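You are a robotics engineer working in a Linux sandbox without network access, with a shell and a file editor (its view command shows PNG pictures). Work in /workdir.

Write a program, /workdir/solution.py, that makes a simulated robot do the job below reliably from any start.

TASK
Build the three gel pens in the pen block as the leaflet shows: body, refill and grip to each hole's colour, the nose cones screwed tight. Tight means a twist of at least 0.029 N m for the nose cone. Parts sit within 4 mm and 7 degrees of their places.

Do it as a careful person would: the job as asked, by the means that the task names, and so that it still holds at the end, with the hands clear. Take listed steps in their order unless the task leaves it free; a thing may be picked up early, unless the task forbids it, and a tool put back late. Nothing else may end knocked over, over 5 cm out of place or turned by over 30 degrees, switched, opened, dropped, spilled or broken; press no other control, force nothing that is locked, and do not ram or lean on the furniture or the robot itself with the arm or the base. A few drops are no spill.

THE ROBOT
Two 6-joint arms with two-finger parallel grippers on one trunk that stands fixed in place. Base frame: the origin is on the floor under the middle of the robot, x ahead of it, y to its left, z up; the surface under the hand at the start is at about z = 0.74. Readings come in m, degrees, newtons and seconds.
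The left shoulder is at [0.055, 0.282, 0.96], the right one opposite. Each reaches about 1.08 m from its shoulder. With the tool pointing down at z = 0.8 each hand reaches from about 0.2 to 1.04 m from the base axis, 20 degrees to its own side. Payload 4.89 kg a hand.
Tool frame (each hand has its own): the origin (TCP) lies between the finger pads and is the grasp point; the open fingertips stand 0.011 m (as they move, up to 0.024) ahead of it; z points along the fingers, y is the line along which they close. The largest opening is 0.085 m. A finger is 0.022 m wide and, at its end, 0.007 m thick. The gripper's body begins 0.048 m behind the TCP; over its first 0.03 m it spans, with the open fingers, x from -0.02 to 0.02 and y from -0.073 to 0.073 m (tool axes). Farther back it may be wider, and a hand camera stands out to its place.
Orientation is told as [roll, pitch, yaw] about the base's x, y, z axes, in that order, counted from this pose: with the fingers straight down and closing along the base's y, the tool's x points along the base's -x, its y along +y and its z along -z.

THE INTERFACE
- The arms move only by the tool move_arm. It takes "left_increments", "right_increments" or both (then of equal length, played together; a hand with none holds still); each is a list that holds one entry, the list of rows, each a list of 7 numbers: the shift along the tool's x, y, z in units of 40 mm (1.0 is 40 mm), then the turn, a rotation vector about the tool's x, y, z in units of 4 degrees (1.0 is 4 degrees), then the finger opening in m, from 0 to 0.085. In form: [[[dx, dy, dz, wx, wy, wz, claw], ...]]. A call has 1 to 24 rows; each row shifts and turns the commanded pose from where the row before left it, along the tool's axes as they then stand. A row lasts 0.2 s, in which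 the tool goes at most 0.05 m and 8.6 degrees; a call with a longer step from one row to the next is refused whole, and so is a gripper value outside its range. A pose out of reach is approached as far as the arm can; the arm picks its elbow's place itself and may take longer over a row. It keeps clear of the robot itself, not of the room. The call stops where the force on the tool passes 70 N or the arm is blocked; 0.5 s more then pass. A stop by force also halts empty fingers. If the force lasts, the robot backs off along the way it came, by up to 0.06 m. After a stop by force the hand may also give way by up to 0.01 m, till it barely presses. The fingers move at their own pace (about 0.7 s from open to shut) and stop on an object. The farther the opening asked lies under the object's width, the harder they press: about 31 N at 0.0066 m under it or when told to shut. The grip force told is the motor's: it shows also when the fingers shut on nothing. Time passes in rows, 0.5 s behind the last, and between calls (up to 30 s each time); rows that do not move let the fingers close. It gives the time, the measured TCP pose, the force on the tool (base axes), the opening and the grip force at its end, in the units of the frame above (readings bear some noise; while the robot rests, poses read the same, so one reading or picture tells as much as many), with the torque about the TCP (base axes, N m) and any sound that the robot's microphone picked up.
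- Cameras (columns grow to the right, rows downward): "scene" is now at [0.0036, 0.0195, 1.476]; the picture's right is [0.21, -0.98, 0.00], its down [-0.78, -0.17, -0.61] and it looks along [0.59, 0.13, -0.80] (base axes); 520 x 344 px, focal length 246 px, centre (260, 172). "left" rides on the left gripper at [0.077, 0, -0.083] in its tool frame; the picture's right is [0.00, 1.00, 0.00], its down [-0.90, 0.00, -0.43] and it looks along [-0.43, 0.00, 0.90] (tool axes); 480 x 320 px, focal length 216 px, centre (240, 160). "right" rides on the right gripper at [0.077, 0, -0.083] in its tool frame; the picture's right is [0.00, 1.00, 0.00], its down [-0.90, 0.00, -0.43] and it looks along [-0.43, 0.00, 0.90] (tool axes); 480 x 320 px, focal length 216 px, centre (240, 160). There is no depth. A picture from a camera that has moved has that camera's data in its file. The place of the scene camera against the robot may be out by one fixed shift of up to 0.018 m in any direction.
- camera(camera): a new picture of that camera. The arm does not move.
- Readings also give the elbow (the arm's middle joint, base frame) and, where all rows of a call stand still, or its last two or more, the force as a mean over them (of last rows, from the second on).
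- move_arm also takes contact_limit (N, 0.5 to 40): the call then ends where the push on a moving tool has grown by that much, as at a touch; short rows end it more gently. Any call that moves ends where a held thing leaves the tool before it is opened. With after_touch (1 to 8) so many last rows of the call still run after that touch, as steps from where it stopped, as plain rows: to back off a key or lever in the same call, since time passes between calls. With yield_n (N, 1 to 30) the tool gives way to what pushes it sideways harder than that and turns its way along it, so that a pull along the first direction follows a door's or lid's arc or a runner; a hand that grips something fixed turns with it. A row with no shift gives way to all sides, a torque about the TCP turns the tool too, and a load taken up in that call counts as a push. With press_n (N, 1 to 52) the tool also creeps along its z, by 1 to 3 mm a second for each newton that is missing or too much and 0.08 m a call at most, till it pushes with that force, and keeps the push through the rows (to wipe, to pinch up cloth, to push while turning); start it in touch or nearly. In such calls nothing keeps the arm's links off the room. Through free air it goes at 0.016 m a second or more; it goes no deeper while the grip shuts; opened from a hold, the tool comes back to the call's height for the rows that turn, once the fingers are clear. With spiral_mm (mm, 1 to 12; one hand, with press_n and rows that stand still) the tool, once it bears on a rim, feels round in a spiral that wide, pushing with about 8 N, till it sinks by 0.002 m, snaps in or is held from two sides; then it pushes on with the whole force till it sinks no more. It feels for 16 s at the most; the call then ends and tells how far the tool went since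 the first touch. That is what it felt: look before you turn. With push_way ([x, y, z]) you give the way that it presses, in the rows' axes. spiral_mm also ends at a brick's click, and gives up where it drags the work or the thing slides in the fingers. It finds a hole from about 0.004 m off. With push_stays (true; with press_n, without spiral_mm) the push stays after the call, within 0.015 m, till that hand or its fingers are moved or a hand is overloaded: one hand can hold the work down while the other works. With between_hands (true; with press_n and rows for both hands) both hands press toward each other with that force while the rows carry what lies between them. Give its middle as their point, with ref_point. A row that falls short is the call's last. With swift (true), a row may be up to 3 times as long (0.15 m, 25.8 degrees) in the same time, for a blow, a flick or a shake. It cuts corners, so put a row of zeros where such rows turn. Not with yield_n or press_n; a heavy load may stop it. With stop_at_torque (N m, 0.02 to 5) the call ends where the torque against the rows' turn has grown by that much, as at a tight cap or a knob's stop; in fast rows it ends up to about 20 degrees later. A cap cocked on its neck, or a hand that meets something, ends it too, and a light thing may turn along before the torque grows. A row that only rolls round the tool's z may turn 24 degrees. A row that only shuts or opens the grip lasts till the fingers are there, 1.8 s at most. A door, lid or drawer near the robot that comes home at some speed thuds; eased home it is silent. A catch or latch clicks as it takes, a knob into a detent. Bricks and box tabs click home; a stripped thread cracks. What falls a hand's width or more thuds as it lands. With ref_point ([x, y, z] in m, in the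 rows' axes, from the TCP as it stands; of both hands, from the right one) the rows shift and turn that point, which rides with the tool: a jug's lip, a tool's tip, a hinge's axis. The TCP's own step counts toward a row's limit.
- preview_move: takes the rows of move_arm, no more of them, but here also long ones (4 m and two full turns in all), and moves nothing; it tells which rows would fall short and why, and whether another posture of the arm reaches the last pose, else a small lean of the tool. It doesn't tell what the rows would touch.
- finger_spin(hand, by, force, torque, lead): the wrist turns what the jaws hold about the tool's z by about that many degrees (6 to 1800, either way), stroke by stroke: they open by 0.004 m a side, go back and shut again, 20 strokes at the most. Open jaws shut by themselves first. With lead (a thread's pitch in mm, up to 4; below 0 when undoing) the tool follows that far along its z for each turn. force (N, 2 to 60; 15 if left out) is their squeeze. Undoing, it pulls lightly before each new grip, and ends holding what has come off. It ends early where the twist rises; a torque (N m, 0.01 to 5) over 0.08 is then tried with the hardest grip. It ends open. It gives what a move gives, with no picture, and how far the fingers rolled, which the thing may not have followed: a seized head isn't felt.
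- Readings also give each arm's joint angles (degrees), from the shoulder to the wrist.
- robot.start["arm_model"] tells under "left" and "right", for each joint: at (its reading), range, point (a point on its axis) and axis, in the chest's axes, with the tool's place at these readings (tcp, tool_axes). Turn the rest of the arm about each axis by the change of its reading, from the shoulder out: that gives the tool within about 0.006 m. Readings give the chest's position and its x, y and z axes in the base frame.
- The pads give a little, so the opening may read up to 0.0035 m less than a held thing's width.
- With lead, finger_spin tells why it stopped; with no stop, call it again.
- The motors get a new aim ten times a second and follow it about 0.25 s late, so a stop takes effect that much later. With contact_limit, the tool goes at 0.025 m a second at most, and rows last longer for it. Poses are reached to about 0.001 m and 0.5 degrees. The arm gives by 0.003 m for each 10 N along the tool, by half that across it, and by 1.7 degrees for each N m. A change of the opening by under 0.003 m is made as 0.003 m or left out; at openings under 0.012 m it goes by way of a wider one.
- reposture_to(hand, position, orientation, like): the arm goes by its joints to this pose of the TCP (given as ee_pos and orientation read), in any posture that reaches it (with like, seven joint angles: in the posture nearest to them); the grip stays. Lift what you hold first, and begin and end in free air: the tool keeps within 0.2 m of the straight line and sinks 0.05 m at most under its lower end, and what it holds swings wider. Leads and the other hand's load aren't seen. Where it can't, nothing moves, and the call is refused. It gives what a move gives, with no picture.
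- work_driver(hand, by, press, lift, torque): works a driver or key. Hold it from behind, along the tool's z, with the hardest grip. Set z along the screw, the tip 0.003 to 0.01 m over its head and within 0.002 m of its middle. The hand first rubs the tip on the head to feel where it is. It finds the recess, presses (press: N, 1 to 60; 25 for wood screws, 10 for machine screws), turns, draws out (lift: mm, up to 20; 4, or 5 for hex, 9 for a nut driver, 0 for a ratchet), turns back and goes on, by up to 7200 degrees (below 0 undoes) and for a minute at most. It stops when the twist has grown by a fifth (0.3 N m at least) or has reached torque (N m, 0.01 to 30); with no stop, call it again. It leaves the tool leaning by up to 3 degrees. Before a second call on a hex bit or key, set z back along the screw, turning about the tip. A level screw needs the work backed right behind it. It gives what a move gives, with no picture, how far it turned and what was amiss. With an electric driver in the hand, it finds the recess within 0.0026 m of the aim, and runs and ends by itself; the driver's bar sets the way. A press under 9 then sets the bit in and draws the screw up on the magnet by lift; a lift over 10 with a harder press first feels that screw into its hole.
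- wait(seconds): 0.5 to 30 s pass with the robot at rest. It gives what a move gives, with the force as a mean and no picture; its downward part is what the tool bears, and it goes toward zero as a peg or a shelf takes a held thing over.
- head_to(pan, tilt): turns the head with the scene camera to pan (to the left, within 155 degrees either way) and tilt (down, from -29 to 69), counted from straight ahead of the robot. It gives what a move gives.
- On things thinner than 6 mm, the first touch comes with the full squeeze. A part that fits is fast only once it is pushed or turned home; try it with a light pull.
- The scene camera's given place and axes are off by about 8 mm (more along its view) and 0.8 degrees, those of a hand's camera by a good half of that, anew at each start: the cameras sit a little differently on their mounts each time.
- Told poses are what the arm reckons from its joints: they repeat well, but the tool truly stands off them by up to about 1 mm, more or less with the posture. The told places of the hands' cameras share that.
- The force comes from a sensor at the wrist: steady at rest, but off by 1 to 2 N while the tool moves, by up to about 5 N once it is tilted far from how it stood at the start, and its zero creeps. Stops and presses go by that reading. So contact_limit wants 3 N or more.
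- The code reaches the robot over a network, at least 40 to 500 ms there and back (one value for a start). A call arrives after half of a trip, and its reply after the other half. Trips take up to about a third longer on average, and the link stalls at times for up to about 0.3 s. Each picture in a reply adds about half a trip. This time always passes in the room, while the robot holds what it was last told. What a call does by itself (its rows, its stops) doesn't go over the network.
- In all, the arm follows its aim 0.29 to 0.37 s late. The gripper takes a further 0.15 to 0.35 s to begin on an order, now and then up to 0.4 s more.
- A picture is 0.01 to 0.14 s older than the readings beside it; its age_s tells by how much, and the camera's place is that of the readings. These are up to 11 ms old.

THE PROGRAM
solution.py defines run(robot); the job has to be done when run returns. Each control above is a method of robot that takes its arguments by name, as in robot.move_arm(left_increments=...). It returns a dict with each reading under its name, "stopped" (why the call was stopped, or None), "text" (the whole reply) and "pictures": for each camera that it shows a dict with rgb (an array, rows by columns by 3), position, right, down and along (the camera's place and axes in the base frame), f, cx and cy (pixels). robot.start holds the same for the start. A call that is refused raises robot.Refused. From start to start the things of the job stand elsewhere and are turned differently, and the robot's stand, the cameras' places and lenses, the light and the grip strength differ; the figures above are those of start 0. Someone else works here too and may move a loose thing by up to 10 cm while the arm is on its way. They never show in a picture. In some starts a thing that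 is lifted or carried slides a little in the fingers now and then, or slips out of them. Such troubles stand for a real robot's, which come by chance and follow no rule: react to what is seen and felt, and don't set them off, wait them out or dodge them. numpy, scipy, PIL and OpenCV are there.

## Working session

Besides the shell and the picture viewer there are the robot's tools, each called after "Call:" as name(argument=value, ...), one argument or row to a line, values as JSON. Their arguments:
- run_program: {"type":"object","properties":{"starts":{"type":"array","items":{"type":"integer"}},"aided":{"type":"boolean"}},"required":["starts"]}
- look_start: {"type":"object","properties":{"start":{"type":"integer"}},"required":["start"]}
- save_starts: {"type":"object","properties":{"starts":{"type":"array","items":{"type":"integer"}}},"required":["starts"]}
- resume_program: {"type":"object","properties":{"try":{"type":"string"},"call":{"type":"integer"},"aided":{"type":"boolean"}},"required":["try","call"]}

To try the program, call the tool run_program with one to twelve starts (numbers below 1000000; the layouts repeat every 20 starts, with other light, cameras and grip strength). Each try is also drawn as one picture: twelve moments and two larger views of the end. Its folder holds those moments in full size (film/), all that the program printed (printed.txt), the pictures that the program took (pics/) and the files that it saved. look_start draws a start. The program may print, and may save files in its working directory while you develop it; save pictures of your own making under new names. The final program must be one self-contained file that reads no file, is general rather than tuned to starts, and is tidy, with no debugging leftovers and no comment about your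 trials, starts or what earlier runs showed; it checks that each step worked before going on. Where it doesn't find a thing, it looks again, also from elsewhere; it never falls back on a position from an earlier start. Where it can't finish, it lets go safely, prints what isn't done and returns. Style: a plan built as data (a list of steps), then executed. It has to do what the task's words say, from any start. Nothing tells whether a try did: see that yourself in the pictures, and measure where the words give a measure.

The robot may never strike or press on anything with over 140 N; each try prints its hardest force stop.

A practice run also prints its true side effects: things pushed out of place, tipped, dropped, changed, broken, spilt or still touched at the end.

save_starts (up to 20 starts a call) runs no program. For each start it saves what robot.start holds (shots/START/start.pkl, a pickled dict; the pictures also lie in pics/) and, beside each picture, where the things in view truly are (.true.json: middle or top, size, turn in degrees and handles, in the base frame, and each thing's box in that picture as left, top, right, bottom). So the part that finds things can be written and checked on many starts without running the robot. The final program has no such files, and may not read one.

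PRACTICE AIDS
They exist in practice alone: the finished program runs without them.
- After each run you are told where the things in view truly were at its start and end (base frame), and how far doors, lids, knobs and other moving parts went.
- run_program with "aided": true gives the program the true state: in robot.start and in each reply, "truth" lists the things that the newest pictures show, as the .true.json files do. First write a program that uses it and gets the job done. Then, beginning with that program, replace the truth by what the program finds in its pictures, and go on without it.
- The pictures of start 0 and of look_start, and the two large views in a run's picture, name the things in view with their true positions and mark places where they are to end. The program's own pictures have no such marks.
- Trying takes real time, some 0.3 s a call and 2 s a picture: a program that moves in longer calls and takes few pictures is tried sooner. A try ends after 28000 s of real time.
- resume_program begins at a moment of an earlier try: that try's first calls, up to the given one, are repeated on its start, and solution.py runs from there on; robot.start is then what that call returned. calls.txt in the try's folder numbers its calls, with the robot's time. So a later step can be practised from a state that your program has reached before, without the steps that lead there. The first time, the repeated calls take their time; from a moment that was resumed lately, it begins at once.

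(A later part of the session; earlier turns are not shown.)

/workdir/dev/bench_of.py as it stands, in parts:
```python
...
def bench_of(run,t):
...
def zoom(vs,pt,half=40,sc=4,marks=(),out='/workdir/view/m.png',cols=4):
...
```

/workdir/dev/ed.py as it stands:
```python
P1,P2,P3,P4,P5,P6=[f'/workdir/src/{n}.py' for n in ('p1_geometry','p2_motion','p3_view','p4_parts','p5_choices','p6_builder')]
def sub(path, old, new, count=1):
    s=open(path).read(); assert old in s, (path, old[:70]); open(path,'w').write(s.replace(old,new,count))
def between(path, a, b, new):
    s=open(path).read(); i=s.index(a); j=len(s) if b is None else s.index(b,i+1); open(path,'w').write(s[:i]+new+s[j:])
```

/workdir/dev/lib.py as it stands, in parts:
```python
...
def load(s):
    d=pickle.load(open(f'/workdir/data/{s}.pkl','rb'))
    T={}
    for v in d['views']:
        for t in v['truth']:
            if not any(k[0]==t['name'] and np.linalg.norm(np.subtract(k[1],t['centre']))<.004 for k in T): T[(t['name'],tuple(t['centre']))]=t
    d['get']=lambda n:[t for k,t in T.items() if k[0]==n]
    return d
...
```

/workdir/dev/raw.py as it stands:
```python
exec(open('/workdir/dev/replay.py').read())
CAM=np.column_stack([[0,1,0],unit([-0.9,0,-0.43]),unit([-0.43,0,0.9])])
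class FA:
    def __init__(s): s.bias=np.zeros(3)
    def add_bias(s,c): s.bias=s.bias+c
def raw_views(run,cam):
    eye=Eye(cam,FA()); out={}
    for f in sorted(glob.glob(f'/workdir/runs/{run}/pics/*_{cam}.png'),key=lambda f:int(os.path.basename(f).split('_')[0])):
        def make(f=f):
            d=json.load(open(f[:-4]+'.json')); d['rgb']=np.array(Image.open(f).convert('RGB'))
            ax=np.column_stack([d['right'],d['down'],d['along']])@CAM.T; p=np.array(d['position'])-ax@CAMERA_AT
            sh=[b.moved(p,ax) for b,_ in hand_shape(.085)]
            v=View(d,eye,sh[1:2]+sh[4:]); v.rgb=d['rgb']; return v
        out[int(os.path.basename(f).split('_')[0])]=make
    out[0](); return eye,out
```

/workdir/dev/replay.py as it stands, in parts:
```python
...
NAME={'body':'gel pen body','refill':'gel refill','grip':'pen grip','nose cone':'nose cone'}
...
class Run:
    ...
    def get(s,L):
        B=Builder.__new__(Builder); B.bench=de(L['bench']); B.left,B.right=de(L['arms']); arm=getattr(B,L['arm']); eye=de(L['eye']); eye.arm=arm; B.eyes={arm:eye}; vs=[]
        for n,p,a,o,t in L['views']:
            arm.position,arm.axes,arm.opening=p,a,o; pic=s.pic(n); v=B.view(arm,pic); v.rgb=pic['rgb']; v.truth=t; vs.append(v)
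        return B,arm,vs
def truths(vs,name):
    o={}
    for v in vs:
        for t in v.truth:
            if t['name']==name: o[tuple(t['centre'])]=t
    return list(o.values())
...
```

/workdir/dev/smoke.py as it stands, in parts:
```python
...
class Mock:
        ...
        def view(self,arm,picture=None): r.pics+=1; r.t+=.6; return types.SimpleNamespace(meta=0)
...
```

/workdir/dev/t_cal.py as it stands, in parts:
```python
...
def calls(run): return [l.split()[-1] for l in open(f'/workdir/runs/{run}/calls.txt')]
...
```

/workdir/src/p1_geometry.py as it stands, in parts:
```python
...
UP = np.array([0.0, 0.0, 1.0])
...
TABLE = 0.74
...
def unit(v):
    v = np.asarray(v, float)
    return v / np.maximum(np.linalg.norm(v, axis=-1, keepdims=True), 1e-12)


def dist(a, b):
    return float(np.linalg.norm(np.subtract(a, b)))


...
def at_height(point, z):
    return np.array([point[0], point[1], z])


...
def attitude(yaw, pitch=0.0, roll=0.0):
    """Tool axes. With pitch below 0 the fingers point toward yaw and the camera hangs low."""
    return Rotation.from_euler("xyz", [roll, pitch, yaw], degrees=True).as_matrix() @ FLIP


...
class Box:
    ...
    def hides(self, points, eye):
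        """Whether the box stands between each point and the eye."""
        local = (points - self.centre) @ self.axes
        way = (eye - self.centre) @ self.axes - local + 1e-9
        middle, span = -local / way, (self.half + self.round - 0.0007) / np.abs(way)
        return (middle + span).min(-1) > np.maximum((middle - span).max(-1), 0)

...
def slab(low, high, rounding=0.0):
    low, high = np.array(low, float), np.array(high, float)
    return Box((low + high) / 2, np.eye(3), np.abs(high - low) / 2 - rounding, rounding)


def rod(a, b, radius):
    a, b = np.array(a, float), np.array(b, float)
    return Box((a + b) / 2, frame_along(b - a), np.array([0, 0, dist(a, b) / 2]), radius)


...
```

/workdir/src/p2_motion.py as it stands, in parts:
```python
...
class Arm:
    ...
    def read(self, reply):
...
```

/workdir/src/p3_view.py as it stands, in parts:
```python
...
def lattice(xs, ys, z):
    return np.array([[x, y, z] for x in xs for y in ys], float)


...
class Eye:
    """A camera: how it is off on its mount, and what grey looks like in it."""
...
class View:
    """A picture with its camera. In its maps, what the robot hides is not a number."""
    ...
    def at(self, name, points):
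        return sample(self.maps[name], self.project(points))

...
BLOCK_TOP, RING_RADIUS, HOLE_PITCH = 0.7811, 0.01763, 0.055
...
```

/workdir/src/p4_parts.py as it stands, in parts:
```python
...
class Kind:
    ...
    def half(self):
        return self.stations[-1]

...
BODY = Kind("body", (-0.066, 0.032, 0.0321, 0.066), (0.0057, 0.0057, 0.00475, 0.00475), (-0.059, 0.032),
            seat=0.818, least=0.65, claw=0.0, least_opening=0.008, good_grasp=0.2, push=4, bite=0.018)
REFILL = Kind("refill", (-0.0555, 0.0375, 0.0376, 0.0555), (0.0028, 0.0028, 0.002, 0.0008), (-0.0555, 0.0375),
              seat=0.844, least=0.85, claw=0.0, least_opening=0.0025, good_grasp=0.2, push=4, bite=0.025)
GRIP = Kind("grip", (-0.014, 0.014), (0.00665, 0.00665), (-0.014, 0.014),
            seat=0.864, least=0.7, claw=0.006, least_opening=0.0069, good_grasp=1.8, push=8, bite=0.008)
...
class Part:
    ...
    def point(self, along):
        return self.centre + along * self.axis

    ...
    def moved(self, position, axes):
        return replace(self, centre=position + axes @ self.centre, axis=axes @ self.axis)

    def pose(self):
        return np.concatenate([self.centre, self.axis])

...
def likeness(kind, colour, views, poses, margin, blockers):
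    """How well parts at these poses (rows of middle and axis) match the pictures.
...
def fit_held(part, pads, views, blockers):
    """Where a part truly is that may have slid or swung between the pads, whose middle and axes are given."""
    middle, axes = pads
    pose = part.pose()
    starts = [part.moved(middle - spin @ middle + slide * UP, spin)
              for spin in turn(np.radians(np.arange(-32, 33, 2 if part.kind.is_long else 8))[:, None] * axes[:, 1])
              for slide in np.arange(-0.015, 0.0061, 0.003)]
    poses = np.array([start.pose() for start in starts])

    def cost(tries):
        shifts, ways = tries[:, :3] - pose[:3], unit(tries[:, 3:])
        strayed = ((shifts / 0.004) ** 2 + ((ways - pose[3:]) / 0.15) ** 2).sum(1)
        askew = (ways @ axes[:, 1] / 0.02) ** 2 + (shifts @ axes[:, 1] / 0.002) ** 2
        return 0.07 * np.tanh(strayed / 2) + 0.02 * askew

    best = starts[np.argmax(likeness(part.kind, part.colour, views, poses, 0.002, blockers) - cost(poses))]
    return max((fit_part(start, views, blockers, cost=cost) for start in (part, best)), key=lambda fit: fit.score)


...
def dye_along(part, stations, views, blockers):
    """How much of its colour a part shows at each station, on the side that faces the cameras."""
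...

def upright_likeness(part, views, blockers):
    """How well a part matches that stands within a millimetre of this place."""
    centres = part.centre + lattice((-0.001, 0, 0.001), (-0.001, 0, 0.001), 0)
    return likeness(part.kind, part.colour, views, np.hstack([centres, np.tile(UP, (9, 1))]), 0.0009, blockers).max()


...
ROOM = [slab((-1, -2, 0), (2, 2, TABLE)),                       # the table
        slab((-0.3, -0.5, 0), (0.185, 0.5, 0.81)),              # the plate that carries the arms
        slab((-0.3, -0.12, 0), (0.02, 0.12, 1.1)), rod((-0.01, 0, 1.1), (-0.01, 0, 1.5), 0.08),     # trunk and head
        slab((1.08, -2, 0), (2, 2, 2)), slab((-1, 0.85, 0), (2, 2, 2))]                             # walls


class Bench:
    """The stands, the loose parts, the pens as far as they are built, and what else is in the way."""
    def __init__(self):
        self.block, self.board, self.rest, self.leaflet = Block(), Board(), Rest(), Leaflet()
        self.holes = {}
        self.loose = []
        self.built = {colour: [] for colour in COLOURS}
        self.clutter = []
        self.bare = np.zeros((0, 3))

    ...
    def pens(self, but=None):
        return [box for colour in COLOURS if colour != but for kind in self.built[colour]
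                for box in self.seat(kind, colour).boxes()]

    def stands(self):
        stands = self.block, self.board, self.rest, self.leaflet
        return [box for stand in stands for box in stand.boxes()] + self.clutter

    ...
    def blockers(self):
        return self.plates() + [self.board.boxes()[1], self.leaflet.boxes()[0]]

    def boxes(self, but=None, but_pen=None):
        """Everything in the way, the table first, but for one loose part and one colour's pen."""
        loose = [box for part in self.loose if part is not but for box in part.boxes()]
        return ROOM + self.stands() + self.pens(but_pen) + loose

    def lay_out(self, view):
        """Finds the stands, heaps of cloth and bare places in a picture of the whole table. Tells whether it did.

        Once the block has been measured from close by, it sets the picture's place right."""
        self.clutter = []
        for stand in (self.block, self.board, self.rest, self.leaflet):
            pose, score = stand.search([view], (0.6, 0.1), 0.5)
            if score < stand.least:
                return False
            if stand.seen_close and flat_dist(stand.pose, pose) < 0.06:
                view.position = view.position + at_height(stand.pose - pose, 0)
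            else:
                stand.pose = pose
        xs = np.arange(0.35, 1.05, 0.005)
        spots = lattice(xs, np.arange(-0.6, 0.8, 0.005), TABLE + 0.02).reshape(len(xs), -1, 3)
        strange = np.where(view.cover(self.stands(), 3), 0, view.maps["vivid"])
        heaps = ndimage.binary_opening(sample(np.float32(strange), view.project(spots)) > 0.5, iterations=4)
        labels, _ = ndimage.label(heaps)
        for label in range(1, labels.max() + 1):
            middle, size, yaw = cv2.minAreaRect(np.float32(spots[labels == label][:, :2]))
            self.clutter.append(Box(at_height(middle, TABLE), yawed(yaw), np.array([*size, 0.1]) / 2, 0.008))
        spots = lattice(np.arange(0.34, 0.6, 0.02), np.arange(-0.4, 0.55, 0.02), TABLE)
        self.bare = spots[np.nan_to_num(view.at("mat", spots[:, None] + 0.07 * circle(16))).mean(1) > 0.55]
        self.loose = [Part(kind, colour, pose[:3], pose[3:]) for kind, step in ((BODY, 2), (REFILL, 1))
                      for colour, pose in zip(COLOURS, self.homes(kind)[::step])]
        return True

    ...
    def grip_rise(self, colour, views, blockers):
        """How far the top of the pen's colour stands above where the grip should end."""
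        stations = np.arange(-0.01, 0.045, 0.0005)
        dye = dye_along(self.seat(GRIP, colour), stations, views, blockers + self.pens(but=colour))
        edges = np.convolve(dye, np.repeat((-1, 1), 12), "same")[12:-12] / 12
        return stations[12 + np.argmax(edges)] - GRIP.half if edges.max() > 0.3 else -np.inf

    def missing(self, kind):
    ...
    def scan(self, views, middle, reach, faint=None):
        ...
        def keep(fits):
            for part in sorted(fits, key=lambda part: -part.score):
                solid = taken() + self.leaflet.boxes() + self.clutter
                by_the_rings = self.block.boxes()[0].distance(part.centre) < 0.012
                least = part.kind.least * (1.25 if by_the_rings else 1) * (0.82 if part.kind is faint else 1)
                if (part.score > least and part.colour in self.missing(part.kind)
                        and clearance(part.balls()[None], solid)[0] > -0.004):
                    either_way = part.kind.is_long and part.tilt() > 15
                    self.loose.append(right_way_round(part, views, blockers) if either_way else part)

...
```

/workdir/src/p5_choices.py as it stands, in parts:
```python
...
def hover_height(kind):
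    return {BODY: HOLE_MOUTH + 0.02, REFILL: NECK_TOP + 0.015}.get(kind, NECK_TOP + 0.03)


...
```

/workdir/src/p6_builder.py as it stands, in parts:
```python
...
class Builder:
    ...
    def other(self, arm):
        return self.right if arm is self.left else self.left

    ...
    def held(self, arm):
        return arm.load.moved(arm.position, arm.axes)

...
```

```bash
cd /workdir; cat > dev/cmap.py <<'E'
import sys,glob,os
run,a,b=sys.argv[1],int(sys.argv[2]),int(sys.argv[3])
pics=sorted((os.path.basename(f)[:-4] for f in glob.glob(f'/workdir/runs/{run}/pics/*.png') if not os.path.basename(f).startswith('000')),key=lambda s:int(s.split('_')[0]))
it=iter(pics); o=[]; t0=0
for l in open(f'/workdir/runs/{run}/calls.txt'):
    n,t,_,c=l.split(); p=next(it) if c=='camera' else None
    if a<=int(n)<=b: o.append(f'[{n}={p}]' if p else f'{float(t)-t0:.0f}')
    t0=float(t)
print(' '.join(o))
E
python dev/cmap.py 033_start110 140 240; python dev/cmap.py 033_start111 235 300;  python dev/cmap.py 033_start117 410 520
```

```text
6 1 [142=174_left] 5 [144=176_left] 5 [146=178_left] 6 4 2 2 2 2 6 3 6 [156=190_right] 3 [158=192_right] 4 [160=194_right] 3 2 [163=197_right] 3 [165=199_right] 4 [167=201_right] 2 2 1 1 5 5 5 2 2 1 2 5 6 [181=217_right] 4 [183=219_right] 5 [185=222_right] 5 5 2 3 1 1 2 6 3 2 2 5 [198=236_left] 4 4 [201=239_left] 2 3 [204=242_left] 2 2 2 2 1 1 4 2 [213=252_left] 4 4 [216=255_left] 5 2 3 [220=260_right] 5 2 [223=263_right] 3 2 [226=266_right] 4 5 2 4 2 1 3 5 2 5 [237=278_left] 7 3 [240=281_left]
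[235=276_right] 4 6 2 4 2 1 3 4 2 5 [246=288_left] 4 [248=290_left] 4 4 [251=293_left] 2 2 6 2 3 2 1 2 12 1 1 2 1 2 2 2 [268=311_left] 3 [270=313_left] 2 [272=316_left] 3 [274=318_left] 5 5 [277=321_left] 2 [279=323_left] 2 4 [282=326_left] 5 2 4 [286=330_right] 3 [288=332_right] 4 [290=335_right] 6 5 [293=338_right] 3 [295=340_right] 3 6 2 6 [300=345_right]
2 5 [412=463_right] 2 5 [415=466_right] 6 5 [418=469_right] 11 1 2 6 1 2 2 2 2 6 3 6 2 [432=484_right] 3 [434=486_right] 4 [436=488_right] 2 2 3 3 2 2 9 2 1 2 2 2 2 [450=503_right] 3 [452=505_right] 3 [454=507_right] 2 2 2 3 2 2 6 2 1 2 2 2 2 [468=521_right] 3 [470=523_right] 3 [472=525_right] 2 2 2 3 1 2 2 17 2 1 2 6 2 9 4 2 2 1 2 6 2 2 3 [496=551_left] 4 [498=553_left] 6 3 [501=556_left] 5 4 2 2 2 2 5 3 2 6 2 [513=568_right] 3 [515=570_right] 4 [517=572_right] 2 2 3
```

```bash
cd /workdir; export OMP_NUM_THREADS=1 OPENBLAS_NUM_THREADS=1; grep -n ROOM src/*.py dev/smoke.py dev/drop.py; python - <<'E'
exec(open('/workdir/dev/ed.py').read())
sub(P4,'''    pose = part.pose()
    starts = [part.moved(middle - spin @ middle + slide * UP, spin)''','''    pose = part.pose()
    deepest_slide = min(0.051 if part.kind.is_long else 0.015, part.point(-part.kind.half)[2] - BLOCK_TOP)
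    starts = [part.moved(middle - spin @ middle + slide * UP, spin)''')
sub(P4,"for slide in np.arange(-0.015, 0.0061, 0.003)]","for slide in np.arange(0.006, -deepest_slide - 0.001, -0.003)]")
sub(P4,'''                least = part.kind.least * (1.25 if by_the_rings else 1) * (0.82 if part.kind is faint else 1)''',
'''                doubtful = by_the_rings and (part.leaning or not part.kind.is_long)
                least = part.kind.least * (1.25 if doubtful else 1) * (0.82 if part.kind is faint else 1)''')
sub(P4,'''        slab((-0.3, -0.12, 0), (0.02, 0.12, 1.1)), rod((-0.01, 0, 1.1), (-0.01, 0, 1.5), 0.08),     # trunk and head
        slab((1.08, -2, 0), (2, 2, 2)), slab((-1, 0.85, 0), (2, 2, 2))]                             # walls
''','''        slab((-0.3, -0.12, 0), (0.02, 0.12, 1.1)), rod((-0.01, 0, 1.1), (-0.01, 0, 1.5), 0.08)]     # trunk and head


def find_walls(view):
    """The walls behind the table and to its left, taken to stand where its mat ends."""
    def end(spots):
        mat = view.at("mat", spots)
        return spots[3 + np.argmax(ndimage.uniform_filter1d(np.nan_to_num(mat[:-6] - mat[6:]).mean(1), 3)), 0]

    xs, ys = np.arange(0.88, 1.3, 0.01), np.arange(-0.4, 0.7, 0.01)
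    behind = end(lattice(xs, ys, TABLE).reshape(len(xs), -1, 3))[0]
    xs, ys = np.arange(0.4, behind - 0.02, 0.01), np.arange(0.6, 1.2, 0.01)
    left = end(lattice(xs, ys, TABLE).reshape(len(xs), -1, 3).swapaxes(0, 1))[1]
    return [slab((behind, -2, 0), (2, 2, 2)), slab((-1, left, 0), (2, 2, 2))]
''')
sub(P4,"        self.clutter = []\n        self.bare","        self.walls, self.clutter = [], []\n        self.bare")
sub(P4,"return ROOM + self.stands() + self.pens(but_pen) + loose","return ROOM + self.walls + self.stands() + self.pens(but_pen) + loose")
sub(P4,'''        xs = np.arange(0.35, 1.05, 0.005)
        spots''','''        self.walls = find_walls(view)
        xs = np.arange(0.35, 1.05, 0.005)
        spots''')
sub(P4,"Finds the stands, heaps of cloth and bare places in a picture of the whole table. Tells whether it did.","Finds the stands, walls, heaps of cloth and bare places in a picture of the table. Tells whether it did.")
E
cat > dev/t_wall.py <<'E'
exec(open('/workdir/dev/replay.py').read())
import collections
R=collections.defaultdict(dict)
for f in glob.glob('/workdir/runs/0[2-9]*/pics/0[0-3]?_scene.png'):
    if f.endswith('000_scene.png'): continue
    s=int(f.split('start')[1].split('/')[0])
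    if s in R[s%20]: continue
    d=json.load(open(f[:-4]+'.json')); d['rgb']=np.array(Image.open(f).convert('RGB')); v=View(d,Eye('scene'))
    w=find_walls(v); R[s%20][s]=f'{w[0].centre[0]-w[0].half[0]:.2f}/{w[1].centre[1]-w[1].half[1]:.2f}'
for k in sorted(R): print(k,*R[k].values())
E
python dev/t_wall.py; cat dev/t_hold2.py | head -30
```

```text
src/p4_parts.py:296:ROOM = [slab((-1, -2, 0), (2, 2, TABLE)),                       # the table
src/p4_parts.py:335:        return ROOM + self.stands() + self.pens(but_pen) + loose
src/p6_builder.py:115:            if not self.travel(arm, *arm.home(), ROOM + self.other(arm).shape()):
dev/smoke.py:38:            for arm in (self.left,self.right): assert self.travel(arm,*arm.home(),ROOM+self.other(arm).shape())
0 0.99/0.82 1.00/0.82 1.01/0.80
1 1.01/0.77 1.03/0.84 0.97/0.78
2 1.03/0.89 1.00/0.83 1.00/0.83
3 1.06/0.82 1.03/0.79 1.03/0.78
4 1.03/0.80 1.09/0.84 1.06/0.81
5 1.08/0.86 1.06/0.79 1.06/0.83
6 0.99/0.84 1.00/0.82 0.99/0.80
7 1.10/0.85 1.08/0.85 1.09/0.85
8 1.05/0.81 1.03/0.80 1.04/0.78
9 1.10/0.79 1.10/0.80 1.12/0.81
10 1.00/0.81 0.98/0.82 0.98/0.80
11 1.05/0.75 1.04/0.70 1.01/0.70
12 0.97/0.80 1.01/0.81 0.99/0.78
13 1.04/0.74 1.01/0.74 1.06/0.77
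14 1.05/0.91 1.06/0.91 1.04/0.90
15 0.99/0.79 0.95/0.79
16 0.98/0.79 1.03/0.80
17 1.04/0.92 0.98/0.91
18 1.04/0.91 1.10/0.91
19 0.98/0.79 0.98/0.78
import sys; sys.path.insert(0,'/workdir/dev'); from t_hold import *
b=setup(int(sys.argv[1])); B=b.bench; c=[k for k,v in B.holes.items() if v==1][0]; body=B.seat(BODY,c); boxes=B.boxes(None,c)
names=['table','trunk','wall','wall']+['block']+['board']*len(B.board.boxes())+['rest']*len(B.rest.boxes())+['leaf']*3+['cloth']*len(B.clutter)+['pen']*4+['loose']*99
for arm in (b.left,b.right):
  for pitch in (-75,-60,-45,45,60,75):
    line=f'{arm.name[0]} {pitch:3d}'
    for d in range(-75,0,15) if arm is b.left else range(-15,60,15):
        ax=attitude(d+180*(pitch>0),pitch)[None]; w=[]
        for back in (0,.06):
            p=body.point(.003)-ax@(0,0,.012)-back*ax[:,:,2]; q,sp=arm.chain.inverse(p,ax)
            g=[arm.room(p,ax,.03,[x])[0][0] for x in boxes]; w.append((min(g),sp[0],names[np.argmin(g)],q[0]))
        g,sp,n,q=min(w,key=lambda x:x[0]); line+=f' | {d:4d} '+(f'{g*1000:4.0f} {n:5s} {sp:3.0f}     ' if g>-1 else str(np.degrees(q[2:]).round().astype(int)).ljust(19))
    print(line)
```

```bash
cd /workdir; export OMP_NUM_THREADS=1 OPENBLAS_NUM_THREADS=1; ls runs/*/looks.pkl | cut -d/ -f2 | tr '\n' ' '; cat > dev/t_slide.py <<'E'
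exec(open('/workdir/dev/replay.py').read())
Bench.walls=[]
for name in sys.argv[1:]:
    R=Run(name); o=[]
    for L in R.looks:
        if 'line_up' not in L['by']: continue
        try: B,arm,vs=R.get(L)
        except Exception as e: o.append('x'); continue
        w=B.other(arm)
        if w.load is None or not w.load.kind.is_long: continue
        part=B.held(w); ts=truths(vs,NAME[part.kind.name])
        if not ts: continue
        t=np.array(min(ts,key=lambda t:dist(t['centre'],part.centre))['centre']); pads=w.position+0.012*w.axes[:,2],w.axes
        if dist(t,part.centre)>.03: continue
        e=[]
        for up in (0,.03 if part.kind is REFILL else .012):
            f=fit_held(replace(part,centre=part.centre+up*UP),pads,vs,B.blockers(arm)); e.append(dist(f.centre,t)*1000)
        o.append(f'{part.kind.name[0]}{e[0]:.0f}/{e[1]:.0f}')
    print(name,*o,flush=True)
E
cat > /tmp/t3.py <<'E'
exec(open('/workdir/dev/bench_of.py').read())
B,MK=bench_of('033_start111',(.59,.068,0))
vs=[MK[k]() for k in (288,290,293)]
seat=B.seat(REFILL,'teal')
g=Part(REFILL,'teal',at_height(seat.centre,hover_height(REFILL)+REFILL.half),UP)
for yaw in (0,45,90,135):
    f=fit_held(g,(g.point(0.02)-0.012*UP,attitude(yaw)),vs,B.blockers()); print(yaw,f.score,f.point(-REFILL.half),f.axis)
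E
python /tmp/t3.py
```

```text
022_start0 022_start1 022_start10 022_start11 022_start2 022_start3 022_start4 022_start5 022_start6 022_start7 022_start8 022_start9 024_start0 024_start1 024_start2 024_start3 024_start4 024_start5 024_start6 024_start7 026_start10 026_start11 026_start12 026_start13 026_start14 026_start15 026_start16 026_start17 026_start18 026_start19 026_start8 026_start9 029_start40 029_start41 029_start42 029_start43 029_start44 029_start45 029_start46 029_start47 030_start40 030_start41 030_start42 030_start45 030_start46 030_start47 030_start48 030_start49 030_start50 030_start51 031_start52 031_start53 031_start54 0 0.8991924647671495 [0.5907 0.0656 0.8976] [-0.0315  0.0085  0.9995]
45 0.8831138309664575 [0.59   0.0654 0.8977] [-0.0157  0.0102  0.9998]
90 1.0017186654718555 [0.59   0.0636 0.8824] [-0.0095  0.0433  0.999 ]
135 0.9880647771460986 [0.5905 0.0641 0.8825] [-0.0216  0.0299  0.9993]
```

```bash
cd /workdir; export OMP_NUM_THREADS=1 OPENBLAS_NUM_THREADS=1; cat >> /tmp/t3.py <<'E'
B.built={'pink':[BODY,REFILL],'teal':[BODY],'purple':[BODY]}
P=np.array([f.pose()+np.array([*(f.axis*s),0,0,0]) for s in np.arange(.02,-.04,-.005)])
print((P[:,2]-REFILL.half).round(3))
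for bl in (B.blockers(),B.blockers()+B.pens()):
    for m in (.002,.0009): print(likeness(REFILL,'teal',vs,P,m,bl).round(2))
print(dye_along(f,np.arange(-.1,-.03,.003),vs,B.blockers()+B.pens()).round(1))
E
python /tmp/t3.py; sed -n '/def hides/,/^$/p' src/p1_geometry.py
```

```text
0 0.8991924647671495 [0.5907 0.0656 0.8976] [-0.0315  0.0085  0.9995]
45 0.8831138309664575 [0.59   0.0654 0.8977] [-0.0157  0.0102  0.9998]
90 1.0017186654718555 [0.59   0.0636 0.8824] [-0.0095  0.0433  0.999 ]
135 0.9880647771460986 [0.5905 0.0641 0.8825] [-0.0216  0.0299  0.9993]
[0.902 0.897 0.892 0.887 0.882 0.877 0.872 0.867 0.862 0.857 0.852 0.847]
[0.99 1.12 1.11 1.18 1.28 1.21 1.22 1.24 1.19 1.15 1.08 1.02]
[0.8  0.92 0.93 0.95 1.07 1.01 1.   1.05 0.95 0.95 0.88 0.8 ]
[0.99 1.12 1.11 1.18 1.26 1.19 1.17 1.25 1.19 1.14 1.13 1.03]
[0.8  0.92 0.93 0.95 1.06 0.99 0.95 1.06 0.96 0.93 0.94 0.83]
[0. 0. 0. 0. 0. 0. 0. 0. 0. 0. 0. 0. 0. 0. 0. 0. 0. 1. 1. 1. 1. 1. 1. 1.]
    def hides(self, points, eye):
        """Whether the box stands between each point and the eye."""
        local = (points - self.centre) @ self.axes
        way = (eye - self.centre) @ self.axes - local + 1e-9
        middle, span = -local / way, (self.half + self.round - 0.0007) / np.abs(way)
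        return (middle + span).min(-1) > np.maximum((middle - span).max(-1), 0)
```

```bash
cd /workdir; export OMP_NUM_THREADS=1 OPENBLAS_NUM_THREADS=1; sed -i 's/(0,.03 if part.kind is REFILL else .012)/(0,.03)/; s/f=fit_held(replace(part,centre=part.centre+up\*UP),pads,vs/f=fit_held(replace(part,centre=part.centre+up*UP),(pads[0]+up*UP,pads[1]),vs/' dev/t_slide.py; (python dev/t_slide.py 026_start{8,9,10,11,12,13,14,15,16,17,18,19} > /tmp/a.txt & python dev/t_slide.py 030_start{40,41,42,45,46,47,48,49,50,51} 031_start{52,53} > /tmp/b.txt; wait); cat /tmp/a.txt /tmp/b.txt
```

```text
026_start8 b2/2 b2/3 b1/1 r2/2 r2/2 r1/3
026_start9 b2/2 b1/3 b2/2 r2/2 r2/2 r1/1
026_start10 b1/2 b2/2 b2/3 r1/1 r1/13 r2/3
026_start11 b1/1 b3/3 b2/2 r2/2 r3/3 r1/1
026_start12 b3/4 b2/5 b2/2 r1/1 r1/1 r1/9
026_start13 b1/1 b3/3 b2/2 r1/1 r2/3 r1/1
026_start14 b1/1 b1/2 b2/2 r1/5 r1/1 r1/1
026_start15 b1/1 b2/2 b2/2 r2/2 r1/1 r1/1
026_start16 b1/3 b3/3 b1/2 r1/1 r4/4 r2/2 r1/1
026_start17 b2/2 b3/3 b2/2 r1/1 r0/0 r1/1
026_start18 b1/1 b1/2 b3/3 r1/1 r1/2 r1/1
026_start19 b1/1 b2/3 b1/1 r0/0 r1/1 r1/1
030_start40 b2/2 b1/25 b1/1 r1/1 r2/2 r2/2
030_start41 b2/2 b2/2 b1/1 r1/1 r1/1 r1/1 r2/2
030_start42 b2/2 b2/2 b2/2 r2/2 r1/1 r3/4
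030_start45 b1/1 b3/3 b1/1 r0/1 r2/3 r2/3
030_start46 b1/1 b2/2 b2/2 r1/1 r1/1 r2/1
030_start47 b2/2 b2/2 b3/3 r1/1 r1/1 r1/1
030_start48 b1/1 b1/1 b2/2 r1/1 r1/1 r22/1 r1/1 r7/1
030_start49 b1/1 b1/1 b2/2 r1/1 r3/2 r3/3
030_start50 b2/2 b3/3 b2/3 r1/1 r16/16 r3/3
030_start51 b2/3 b1/3 b1/1 r1/2 r0/1
031_start52 b2/3 b1/2 b3/4 r1/1 r14/14 r1/2 r2/2
031_start53 b1/1 b3/3 b1/2 r1/1 r2/4 r16/12 r1/3
```

```bash
cd /workdir; export OMP_NUM_THREADS=1 OPENBLAS_NUM_THREADS=1; cat > /tmp/t7.py <<'E'
exec(open('/workdir/dev/bench_of.py').read())
Bench.walls=[]
rows=[]
for name in ('030_start48','030_start50','031_start52','031_start53'):
    R=Run(name)
    for L in R.looks:
        if 'line_up' not in L['by']: continue
        B,arm,vs=R.get(L); w=B.other(arm)
        if w.load is None or w.load.kind is not REFILL: continue
        part=B.held(w); ts=truths(vs,NAME[part.kind.name])
        t=np.array(min(ts,key=lambda t:dist(t['centre'],part.centre))['centre']); pads=w.position+0.012*w.axes[:,2],w.axes
        f=fit_held(part,pads,vs,B.blockers(arm))
        if dist(f.centre,t)>.005:
            print(name,L['n'],L['step'],'assumed-true',(part.centre-t)*1000,'fit-true',(f.centre-t)*1000,round(f.score,2))
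            P=np.array([f.pose()+np.array([*(f.axis*s),0,0,0]) for s in np.arange(.024,-.025,-.004)])
            print(likeness(REFILL,part.colour,vs,P,.0009,B.blockers(arm)).round(2))
            zoom(vs,part.point(-.04),half=60,sc=2,marks=[f.point(-REFILL.half)],out='/tmp/z.png'); rows.append(Image.open('/tmp/z.png').copy())
W=Image.new('RGB',(1440,240*((len(rows)+1)//2)))
for k,r in enumerate(rows): W.paste(r,(720*(k%2),240*(k//2)))
W.save('/workdir/view/m.png')
E
python /tmp/t7.py
```

```text
030_start48 353 mount refill purple assumed-true [ 1.6741  7.7925 38.0249] fit-true [ 0.5795  4.8234 22.8038] 0.54
[0.48 0.43 0.51 0.48 0.56 0.53 0.61 0.56 0.64 0.61 0.68 0.64 0.7 ]
030_start48 361 mount refill purple assumed-true [ 0.3703 -0.0375 22.9357] fit-true [ 0.4775 -0.6047 22.4583] 1.0
[0.85 0.88 0.9  0.93 0.96 0.96 1.   0.98 1.   0.99 0.99 1.01 0.99]
030_start48 387 mount refill purple assumed-true [ 0.1661 -0.7046  8.4869] fit-true [ 0.3452 -0.5382  6.6595] 1.05
[0.92 0.91 0.98 0.96 1.02 1.01 1.06 1.07 1.08 1.01 0.96 0.86 0.86]
030_start50 310 mount refill teal assumed-true [-1.8837 -0.015  15.0177] fit-true [-1.0047  0.9893 16.3045] 0.95
[0.77 0.73 0.76 0.74 0.85 0.82 0.96 0.87 0.89 0.82 0.86 0.8  0.81]
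031_start52 288 mount refill teal assumed-true [ 1.376   0.0061 17.8365] fit-true [ 0.1278 -0.9559 14.3712] 0.91
[0.67 0.65 0.71 0.78 0.81 0.88 0.94 0.81 0.83 0.77 0.78 0.73 0.74]
031_start53 324 mount refill purple assumed-true [ 0.8672  1.3948 17.7312] fit-true [ 0.1917 -0.157  16.2279] 0.74
[0.5  0.53 0.58 0.62 0.66 0.7  0.75 0.73 0.7  0.71 0.68 0.68 0.67]
```

View /workdir/view/m.png

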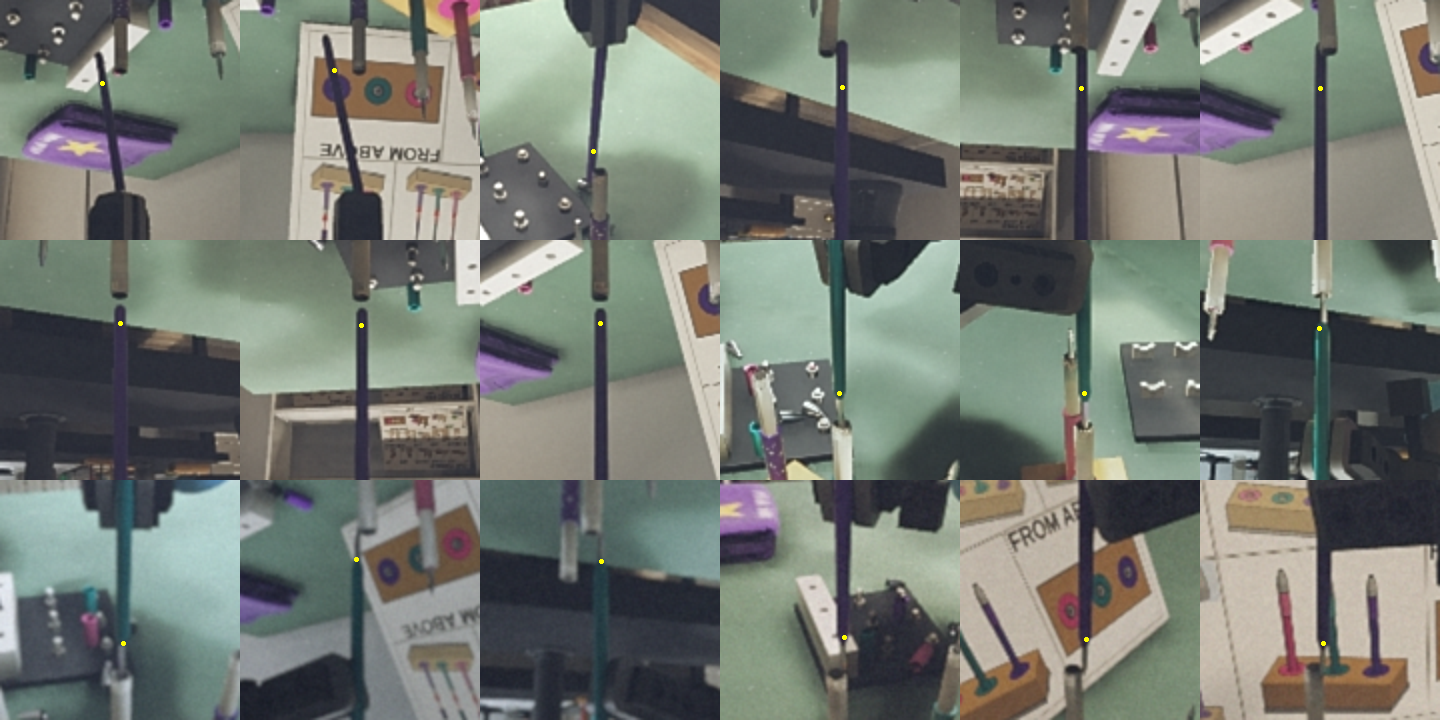

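```bash
cd /workdir; export OMP_NUM_THREADS=1 OPENBLAS_NUM_THREADS=1; python - <<'E'
exec(open('/workdir/dev/ed.py').read())
sub(P4,'''    deepest_slide = min(0.051 if part.kind.is_long else 0.015, part.point(-part.kind.half)[2] - BLOCK_TOP)
''','')
sub(P4,"for slide in np.arange(0.006, -deepest_slide - 0.001, -0.003)]","for slide in np.arange(-0.015, 0.0061, 0.003)]")
sub(P4,'''def upright_likeness(''','''def dye_end(part, stations, views, blockers):
    """The station at which a part's colour ends, going along these stations, or None."""
    drops = np.convolve(dye_along(part, stations, views, blockers), np.repeat((-1, 1), 12), "same")[12:-12] / 12
    return stations[12 + np.argmax(drops)] if drops.max() > 0.3 else None


def slid(part, views, blockers):
    """A hanging body or refill, moved along its axis to where its colour ends below if that is clearly elsewhere."""
    low = part.kind.dyed[0]
    end = dye_end(part, low + np.arange(0.02, -0.052, -0.0005), views, blockers)
    return part if end is None or abs(end - low) < 0.004 else replace(part, centre=part.point(end - low))


def upright_likeness(''')
sub(P4,'''        stations = np.arange(-0.01, 0.045, 0.0005)
        dye = dye_along(self.seat(GRIP, colour), stations, views, blockers + self.pens(but=colour))
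        edges = np.convolve(dye, np.repeat((-1, 1), 12), "same")[12:-12] / 12
        return stations[12 + np.argmax(edges)] - GRIP.half if edges.max() > 0.3 else -np.inf
''','''        stations = np.arange(-0.01, 0.045, 0.0005)
        end = dye_end(self.seat(GRIP, colour), stations, views, blockers + self.pens(but=colour))
        return -np.inf if end is None else end - GRIP.half
''')
s=open('dev/t_slide.py').read()
s=s.replace("e.append(dist(f.centre,t)*1000)","f=slid(f,vs,B.blockers(arm)); e.append(dist(f.centre,t)*1000)").replace("if dist(t,part.centre)>.03","if dist(t,part.centre)>.05")
open('dev/t_slide.py','w').write(s)
E
(python dev/t_slide.py 026_start{8,9,10,11,12,13,14,15,16,17,18,19} 024_start{0,1,2,3} 029_start4{0,1,2,3} > /tmp/a.txt & python dev/t_slide.py 030_start{40,41,42,45,46,47,48,49,50,51} 031_start{52,53} 024_start{4,5,6,7} 029_start4{4,5,6,7} > /tmp/b.txt; wait); cat /tmp/a.txt /tmp/b.txt
```

```text
026_start8 b2/2 b17/16 b1/1 r2/2 r2/2 r1/2
026_start9 b2/1 b1/2 b2/1 r2/0 r2/1 r1/1
026_start10 b1/1 b21/21 b2/3 r1/1 r1/1 r2/1
026_start11 b1/1 b17/17 b2/2 r2/2 r3/3 r1/2
026_start12 b30/2 b20/29 b2/2 r1/1 r1/1 r1/2
026_start13 b1/1 b21/21 b2/2 r1/1 r2/1 r1/2
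026_start14 b1/1 b20/22 b2/2 r1/1 r1/1 r1/3
026_start15 b1/1 b21/21 b23/23 r2/0 r1/1 r1/1
026_start16 b22/22 b3/1 b1/1 r1/1 r4/3 r2/2 r1/1
026_start17 b2/1 b20/20 b21/21 r1/1 r0/0 r1/1
026_start18 b1/1 b1/30 b3/3 r1/1 r1/2 r1/0
026_start19 b1/1 b22/22 b1/1 r0/0 r1/1 r1/1
024_start0
024_start1 b1/1 b18/16 b1/17 r2/2 r1/1 r1/1
024_start2 b1/4 b18/18 b19/18 r1/0 r1/8 r0/1
024_start3 b0/1 b21/20 b21/21 r1/2 r2/1 r1/1
029_start40 b29/29 b21/19 r1/1
029_start41 b17/1 b2/1 r2/2 r1/1
029_start42 b20/31 b21/31 r1/1 r1/2
029_start43 b1/1 b20/20 b22/22 r2/2 r2/10 r2/2
030_start40 b29/29 b16/20 b30/30 r1/1 r2/2 r2/1
030_start41 b2/2 b18/1 b19/17 r1/1 r1/1 r2/2 r1/2 r2/1
030_start42 b19/19 b19/31 b21/21 r2/2 r1/1 r3/1
030_start45 b1/1 b21/21 b19/19 r0/0 r2/2 r2/1
030_start46 b1/1 b17/15 b19/20 r1/1 r1/1 r2/1
030_start47 b30/30 b19/19 b3/3 r1/1 r1/1 r1/1
030_start48 b1/1 b1/3 b2/3 r1/1 r1/1 r23/54 r22/26 r1/1 r2/2
030_start49 b20/1 b18/16 b20/20 r1/1 r3/1 r3/2
030_start50 b31/31 b20/21 b20/19 r1/1 r16/16 r3/2
030_start51 b2/2 b18/18 b20/20 r1/1 r0/1
031_start52 b2/29 b1/1 b3/4 r1/1 r14/17 r1/1 r2/2
031_start53 b20/20 b21/21 b1/2 r1/0 r2/2 r16/16 r1/1
024_start4 b1/1 b19/20 b21/21 r2/4 r2/2 r1/1
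024_start5 b25/26 b26/25 b4/4 b0/0 b18/18 b18/18 r1/2 r1/1 r2/2
024_start6 b1/1 b1/29 b21/17 r1/1 r2/2 r0/0
024_start7 b2/5 b21/21 b21/21 r1/1 r0/0 r1/3
029_start44 b0/0 b2/2 b1/1 r1/0 r2/1 r1/1
029_start45 b2/2 b19/19 r2/0 r1/1
029_start46 b2/2 b3/28 b29/29 r3/3 r1/1
029_start47 b2/2 b18/19 b3/3 r1/1 r1/2
```

```bash
cd /workdir; export OMP_NUM_THREADS=1 OPENBLAS_NUM_THREADS=1; cat > dev/t_slide2.py <<'E'
exec(open('/workdir/dev/replay.py').read())
Bench.walls=[]
D=[]
for name in sys.argv[2:]:
    R=Run(name)
    for L in R.looks:
        if 'line_up' not in L['by']: continue
        B,arm,vs=R.get(L); w=B.other(arm)
        if w.load is None or not w.load.kind.is_long: continue
        part=B.held(w); ts=truths(vs,NAME[part.kind.name])
        if not ts: continue
        t=np.array(min(ts,key=lambda t:dist(t['centre'],part.centre))['centre']); pads=w.position+0.012*w.axes[:,2],w.axes
        if dist(t,part.centre)>.05: continue
        f=fit_held(part,pads,vs,B.blockers(arm))
        if abs((t-f.centre)@f.axis)>.012 and name!='030_start48': continue
        st=f.kind.dyed[0]+np.arange(0.03,-0.06,-0.0005)
        # ridge: dye on the axis less dye beside it, and tone contrast, per view
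        side=[unit(np.cross(f.axis,v.position-f.centre)) for v in vs]; r=max(f.kind.radii)
        pts=f.point(st[:,None]); prof=[]
        for v,s in zip(vs,side):
            P=pts+np.array([-r-.002,-.4*r,0,.4*r,r+.002])[:,None,None]*s
            prof.append((v.at(f.colour,P),v.at('tone',P),np.any([b.hides(pts,v.position) for b in B.blockers(arm)],0)))
        D.append(dict(name=name,n=L['n'],kind=f.kind.name,colour=f.colour,true=(t-f.centre)@f.axis,dye=dye_along(f,st,vs,B.blockers(arm)),prof=prof))
pickle.dump(D,open(sys.argv[1],'wb'))
E
(python dev/t_slide2.py /tmp/d1.pkl 026_start{8,9,10,11,12,13,14,15,16,17,18,19} 024_start{1,2,3} 029_start4{0,1,2,3} & python dev/t_slide2.py /tmp/d2.pkl 030_start{40,41,42,45,46,47,48,49,50,51} 031_start{52,53} 024_start{4,5,6,7} 029_start4{4,5,6,7}; wait)
python - <<'E'
import pickle,numpy as np
D=pickle.load(open('/tmp/d1.pkl','rb'))+pickle.load(open('/tmp/d2.pkl','rb')); print(len(D))
def s(x): return ''.join(str(min(9,int(10*max(v,0)))) for v in np.nan_to_num(x[::3]))
for d in D:
    if d['name']=='030_start48' or d['name']=='026_start15': print(d['kind'][:4],d['colour'][:4],'%3.0f'%(d['true']*1000),s(d['dye'])[:20],s(d['dye'])[20:])
E
```

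```text
226
body pink   1 99999999999999999997 2001333699998752113000000000000000000000
body teal   2 36786666677777765300 0000013335874100000000000000000000000000
body purp   2 98899999999988887630 0000000167999852003000000000000000000000
refi pink   2 99999999999999999980 0000000000000000000000000000000489999999
refi teal   1 88998999998888888873 0000000000000000000000000000000000246777
refi purp   0 99998888888888887763 3000000000000000000000000000000000048999
body pink   1 99999999999999999996 0000000299999964225000000000000000000000
body teal   1 99998888887766554320 0000000000232000002500000000000000000000
body purp   2 97888777777765555540 0001233348665321112000000000000000000000
refi pink  -0 99999999999999999995 0000000000000000000000000000000001599999
refi teal  -1 77777887777777777777 4100000000000000000000000000000000133444
refi purp -23 55544333444333344432 2223333333332211100000000000000000000000
refi purp -22 99887777777776666555 4344455432233200000000000000000000001356
refi purp  -9 77776677655655555433 3333320000000000000210000001135555544455
refi purp  -7 87776567766677777777 7653200000000000000000000000000001599999
```

```bash
cd /workdir; python - <<'E'
import pickle,numpy as np
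from scipy import ndimage
D=pickle.load(open('/tmp/d1.pkl','rb'))+pickle.load(open('/tmp/d2.pkl','rb'))
st=np.arange(0.03,-0.06,-0.0005)
def s(x): return ''.join(str(min(9,int(10*max(v,0)))) for v in np.nan_to_num(x[::3]))
for share,win in ((.2,5),(.25,5),(.3,5),(.3,3),(.35,5)):
    E=[];bad=[]
    for d in D:
        y=ndimage.uniform_filter1d(d['dye'][20:],win); level=np.median(y[:30])
        i=np.argmax(y<share*level); e=(st[20+i]-d['true'])*1000; E.append((e,d['kind']=='body'))
        if abs(e)>5 : bad.append(d|{'e':e,'level':level})
    E=np.array(E); print(share,win,'body',np.percentile(E[E[:,1]==1,0],[0,5,50,95,100]).round(1),'refill',np.percentile(E[E[:,1]==0,0],[0,5,50,95,100]).round(1),len(bad))
    if (share,win)==(.25,5):
        for d in bad: print('   ',d['name'],d['kind'][:4],d['colour'][:4],'%3.0f %3.0f'%(d['true']*1000,d['e']),s(d['dye'])[:20],s(d['dye'])[20:])
E
```

```text
0.2 5 body [-30.5  -9.6  -0.3   3.3  10.7] refill [-7.7 -4.  -1.1  0.8  1.6] 13
0.25 5 body [-30.5  -9.4  -0.1   3.6  11.2] refill [-7.2 -3.5 -0.8  0.9  2. ] 12
    026_start10 refi purp   2  -5 88888888888888777433 3210000000000000000000000000000002699999
    026_start13 body pink   1 -21 99999999999999999998 3223333599766201223000000000000000000000
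    026_start16 body pink   1 -23 03896677789999999987 5222333589999841113000000000000000000000
    024_start2 body teal   2   6 87654432110000000000 0000001799910000000000000000000000000000
    030_start40 body teal   1  11 55555431100000000000 0000156786320000000000000000000000000000
    030_start41 refi teal   1  -5 77677777777777788875 1231000000000000000000000000000000235666
    030_start45 body pink   1 -19 99999999999999889875 2256666643332000000400000000000000000000
    030_start47 body pink   2 -31 98999999999999999999 6433333379999987546000000000000000000000
    030_start50 refi pink   0  -7 99999999999999999999 6333310000000000000000000000000000147999
    031_start53 body pink   0 -21 99999999999999999999 5333333799998610026000000000000000000000
    024_start7 body teal   2   5 99887665421110000000 0000000069973000001000000000000000000000
    029_start45 body pink   2 -19 99999999999999999863 2466666653331000004000000000000000000000
0.3 5 body [-30.5  -2.    0.2   3.9  11.2] refill [-6.7 -2.7 -0.6  1.   3. ] 6
0.3 3 body [-30.   -2.    0.2   3.9  11.2] refill [-7.2 -2.5 -0.4  1.3  3. ] 6
0.35 5 body [-6.5 -1.7  0.4  4.3 11.2] refill [-3.8 -2.1 -0.4  1.3  3.5] 6
```

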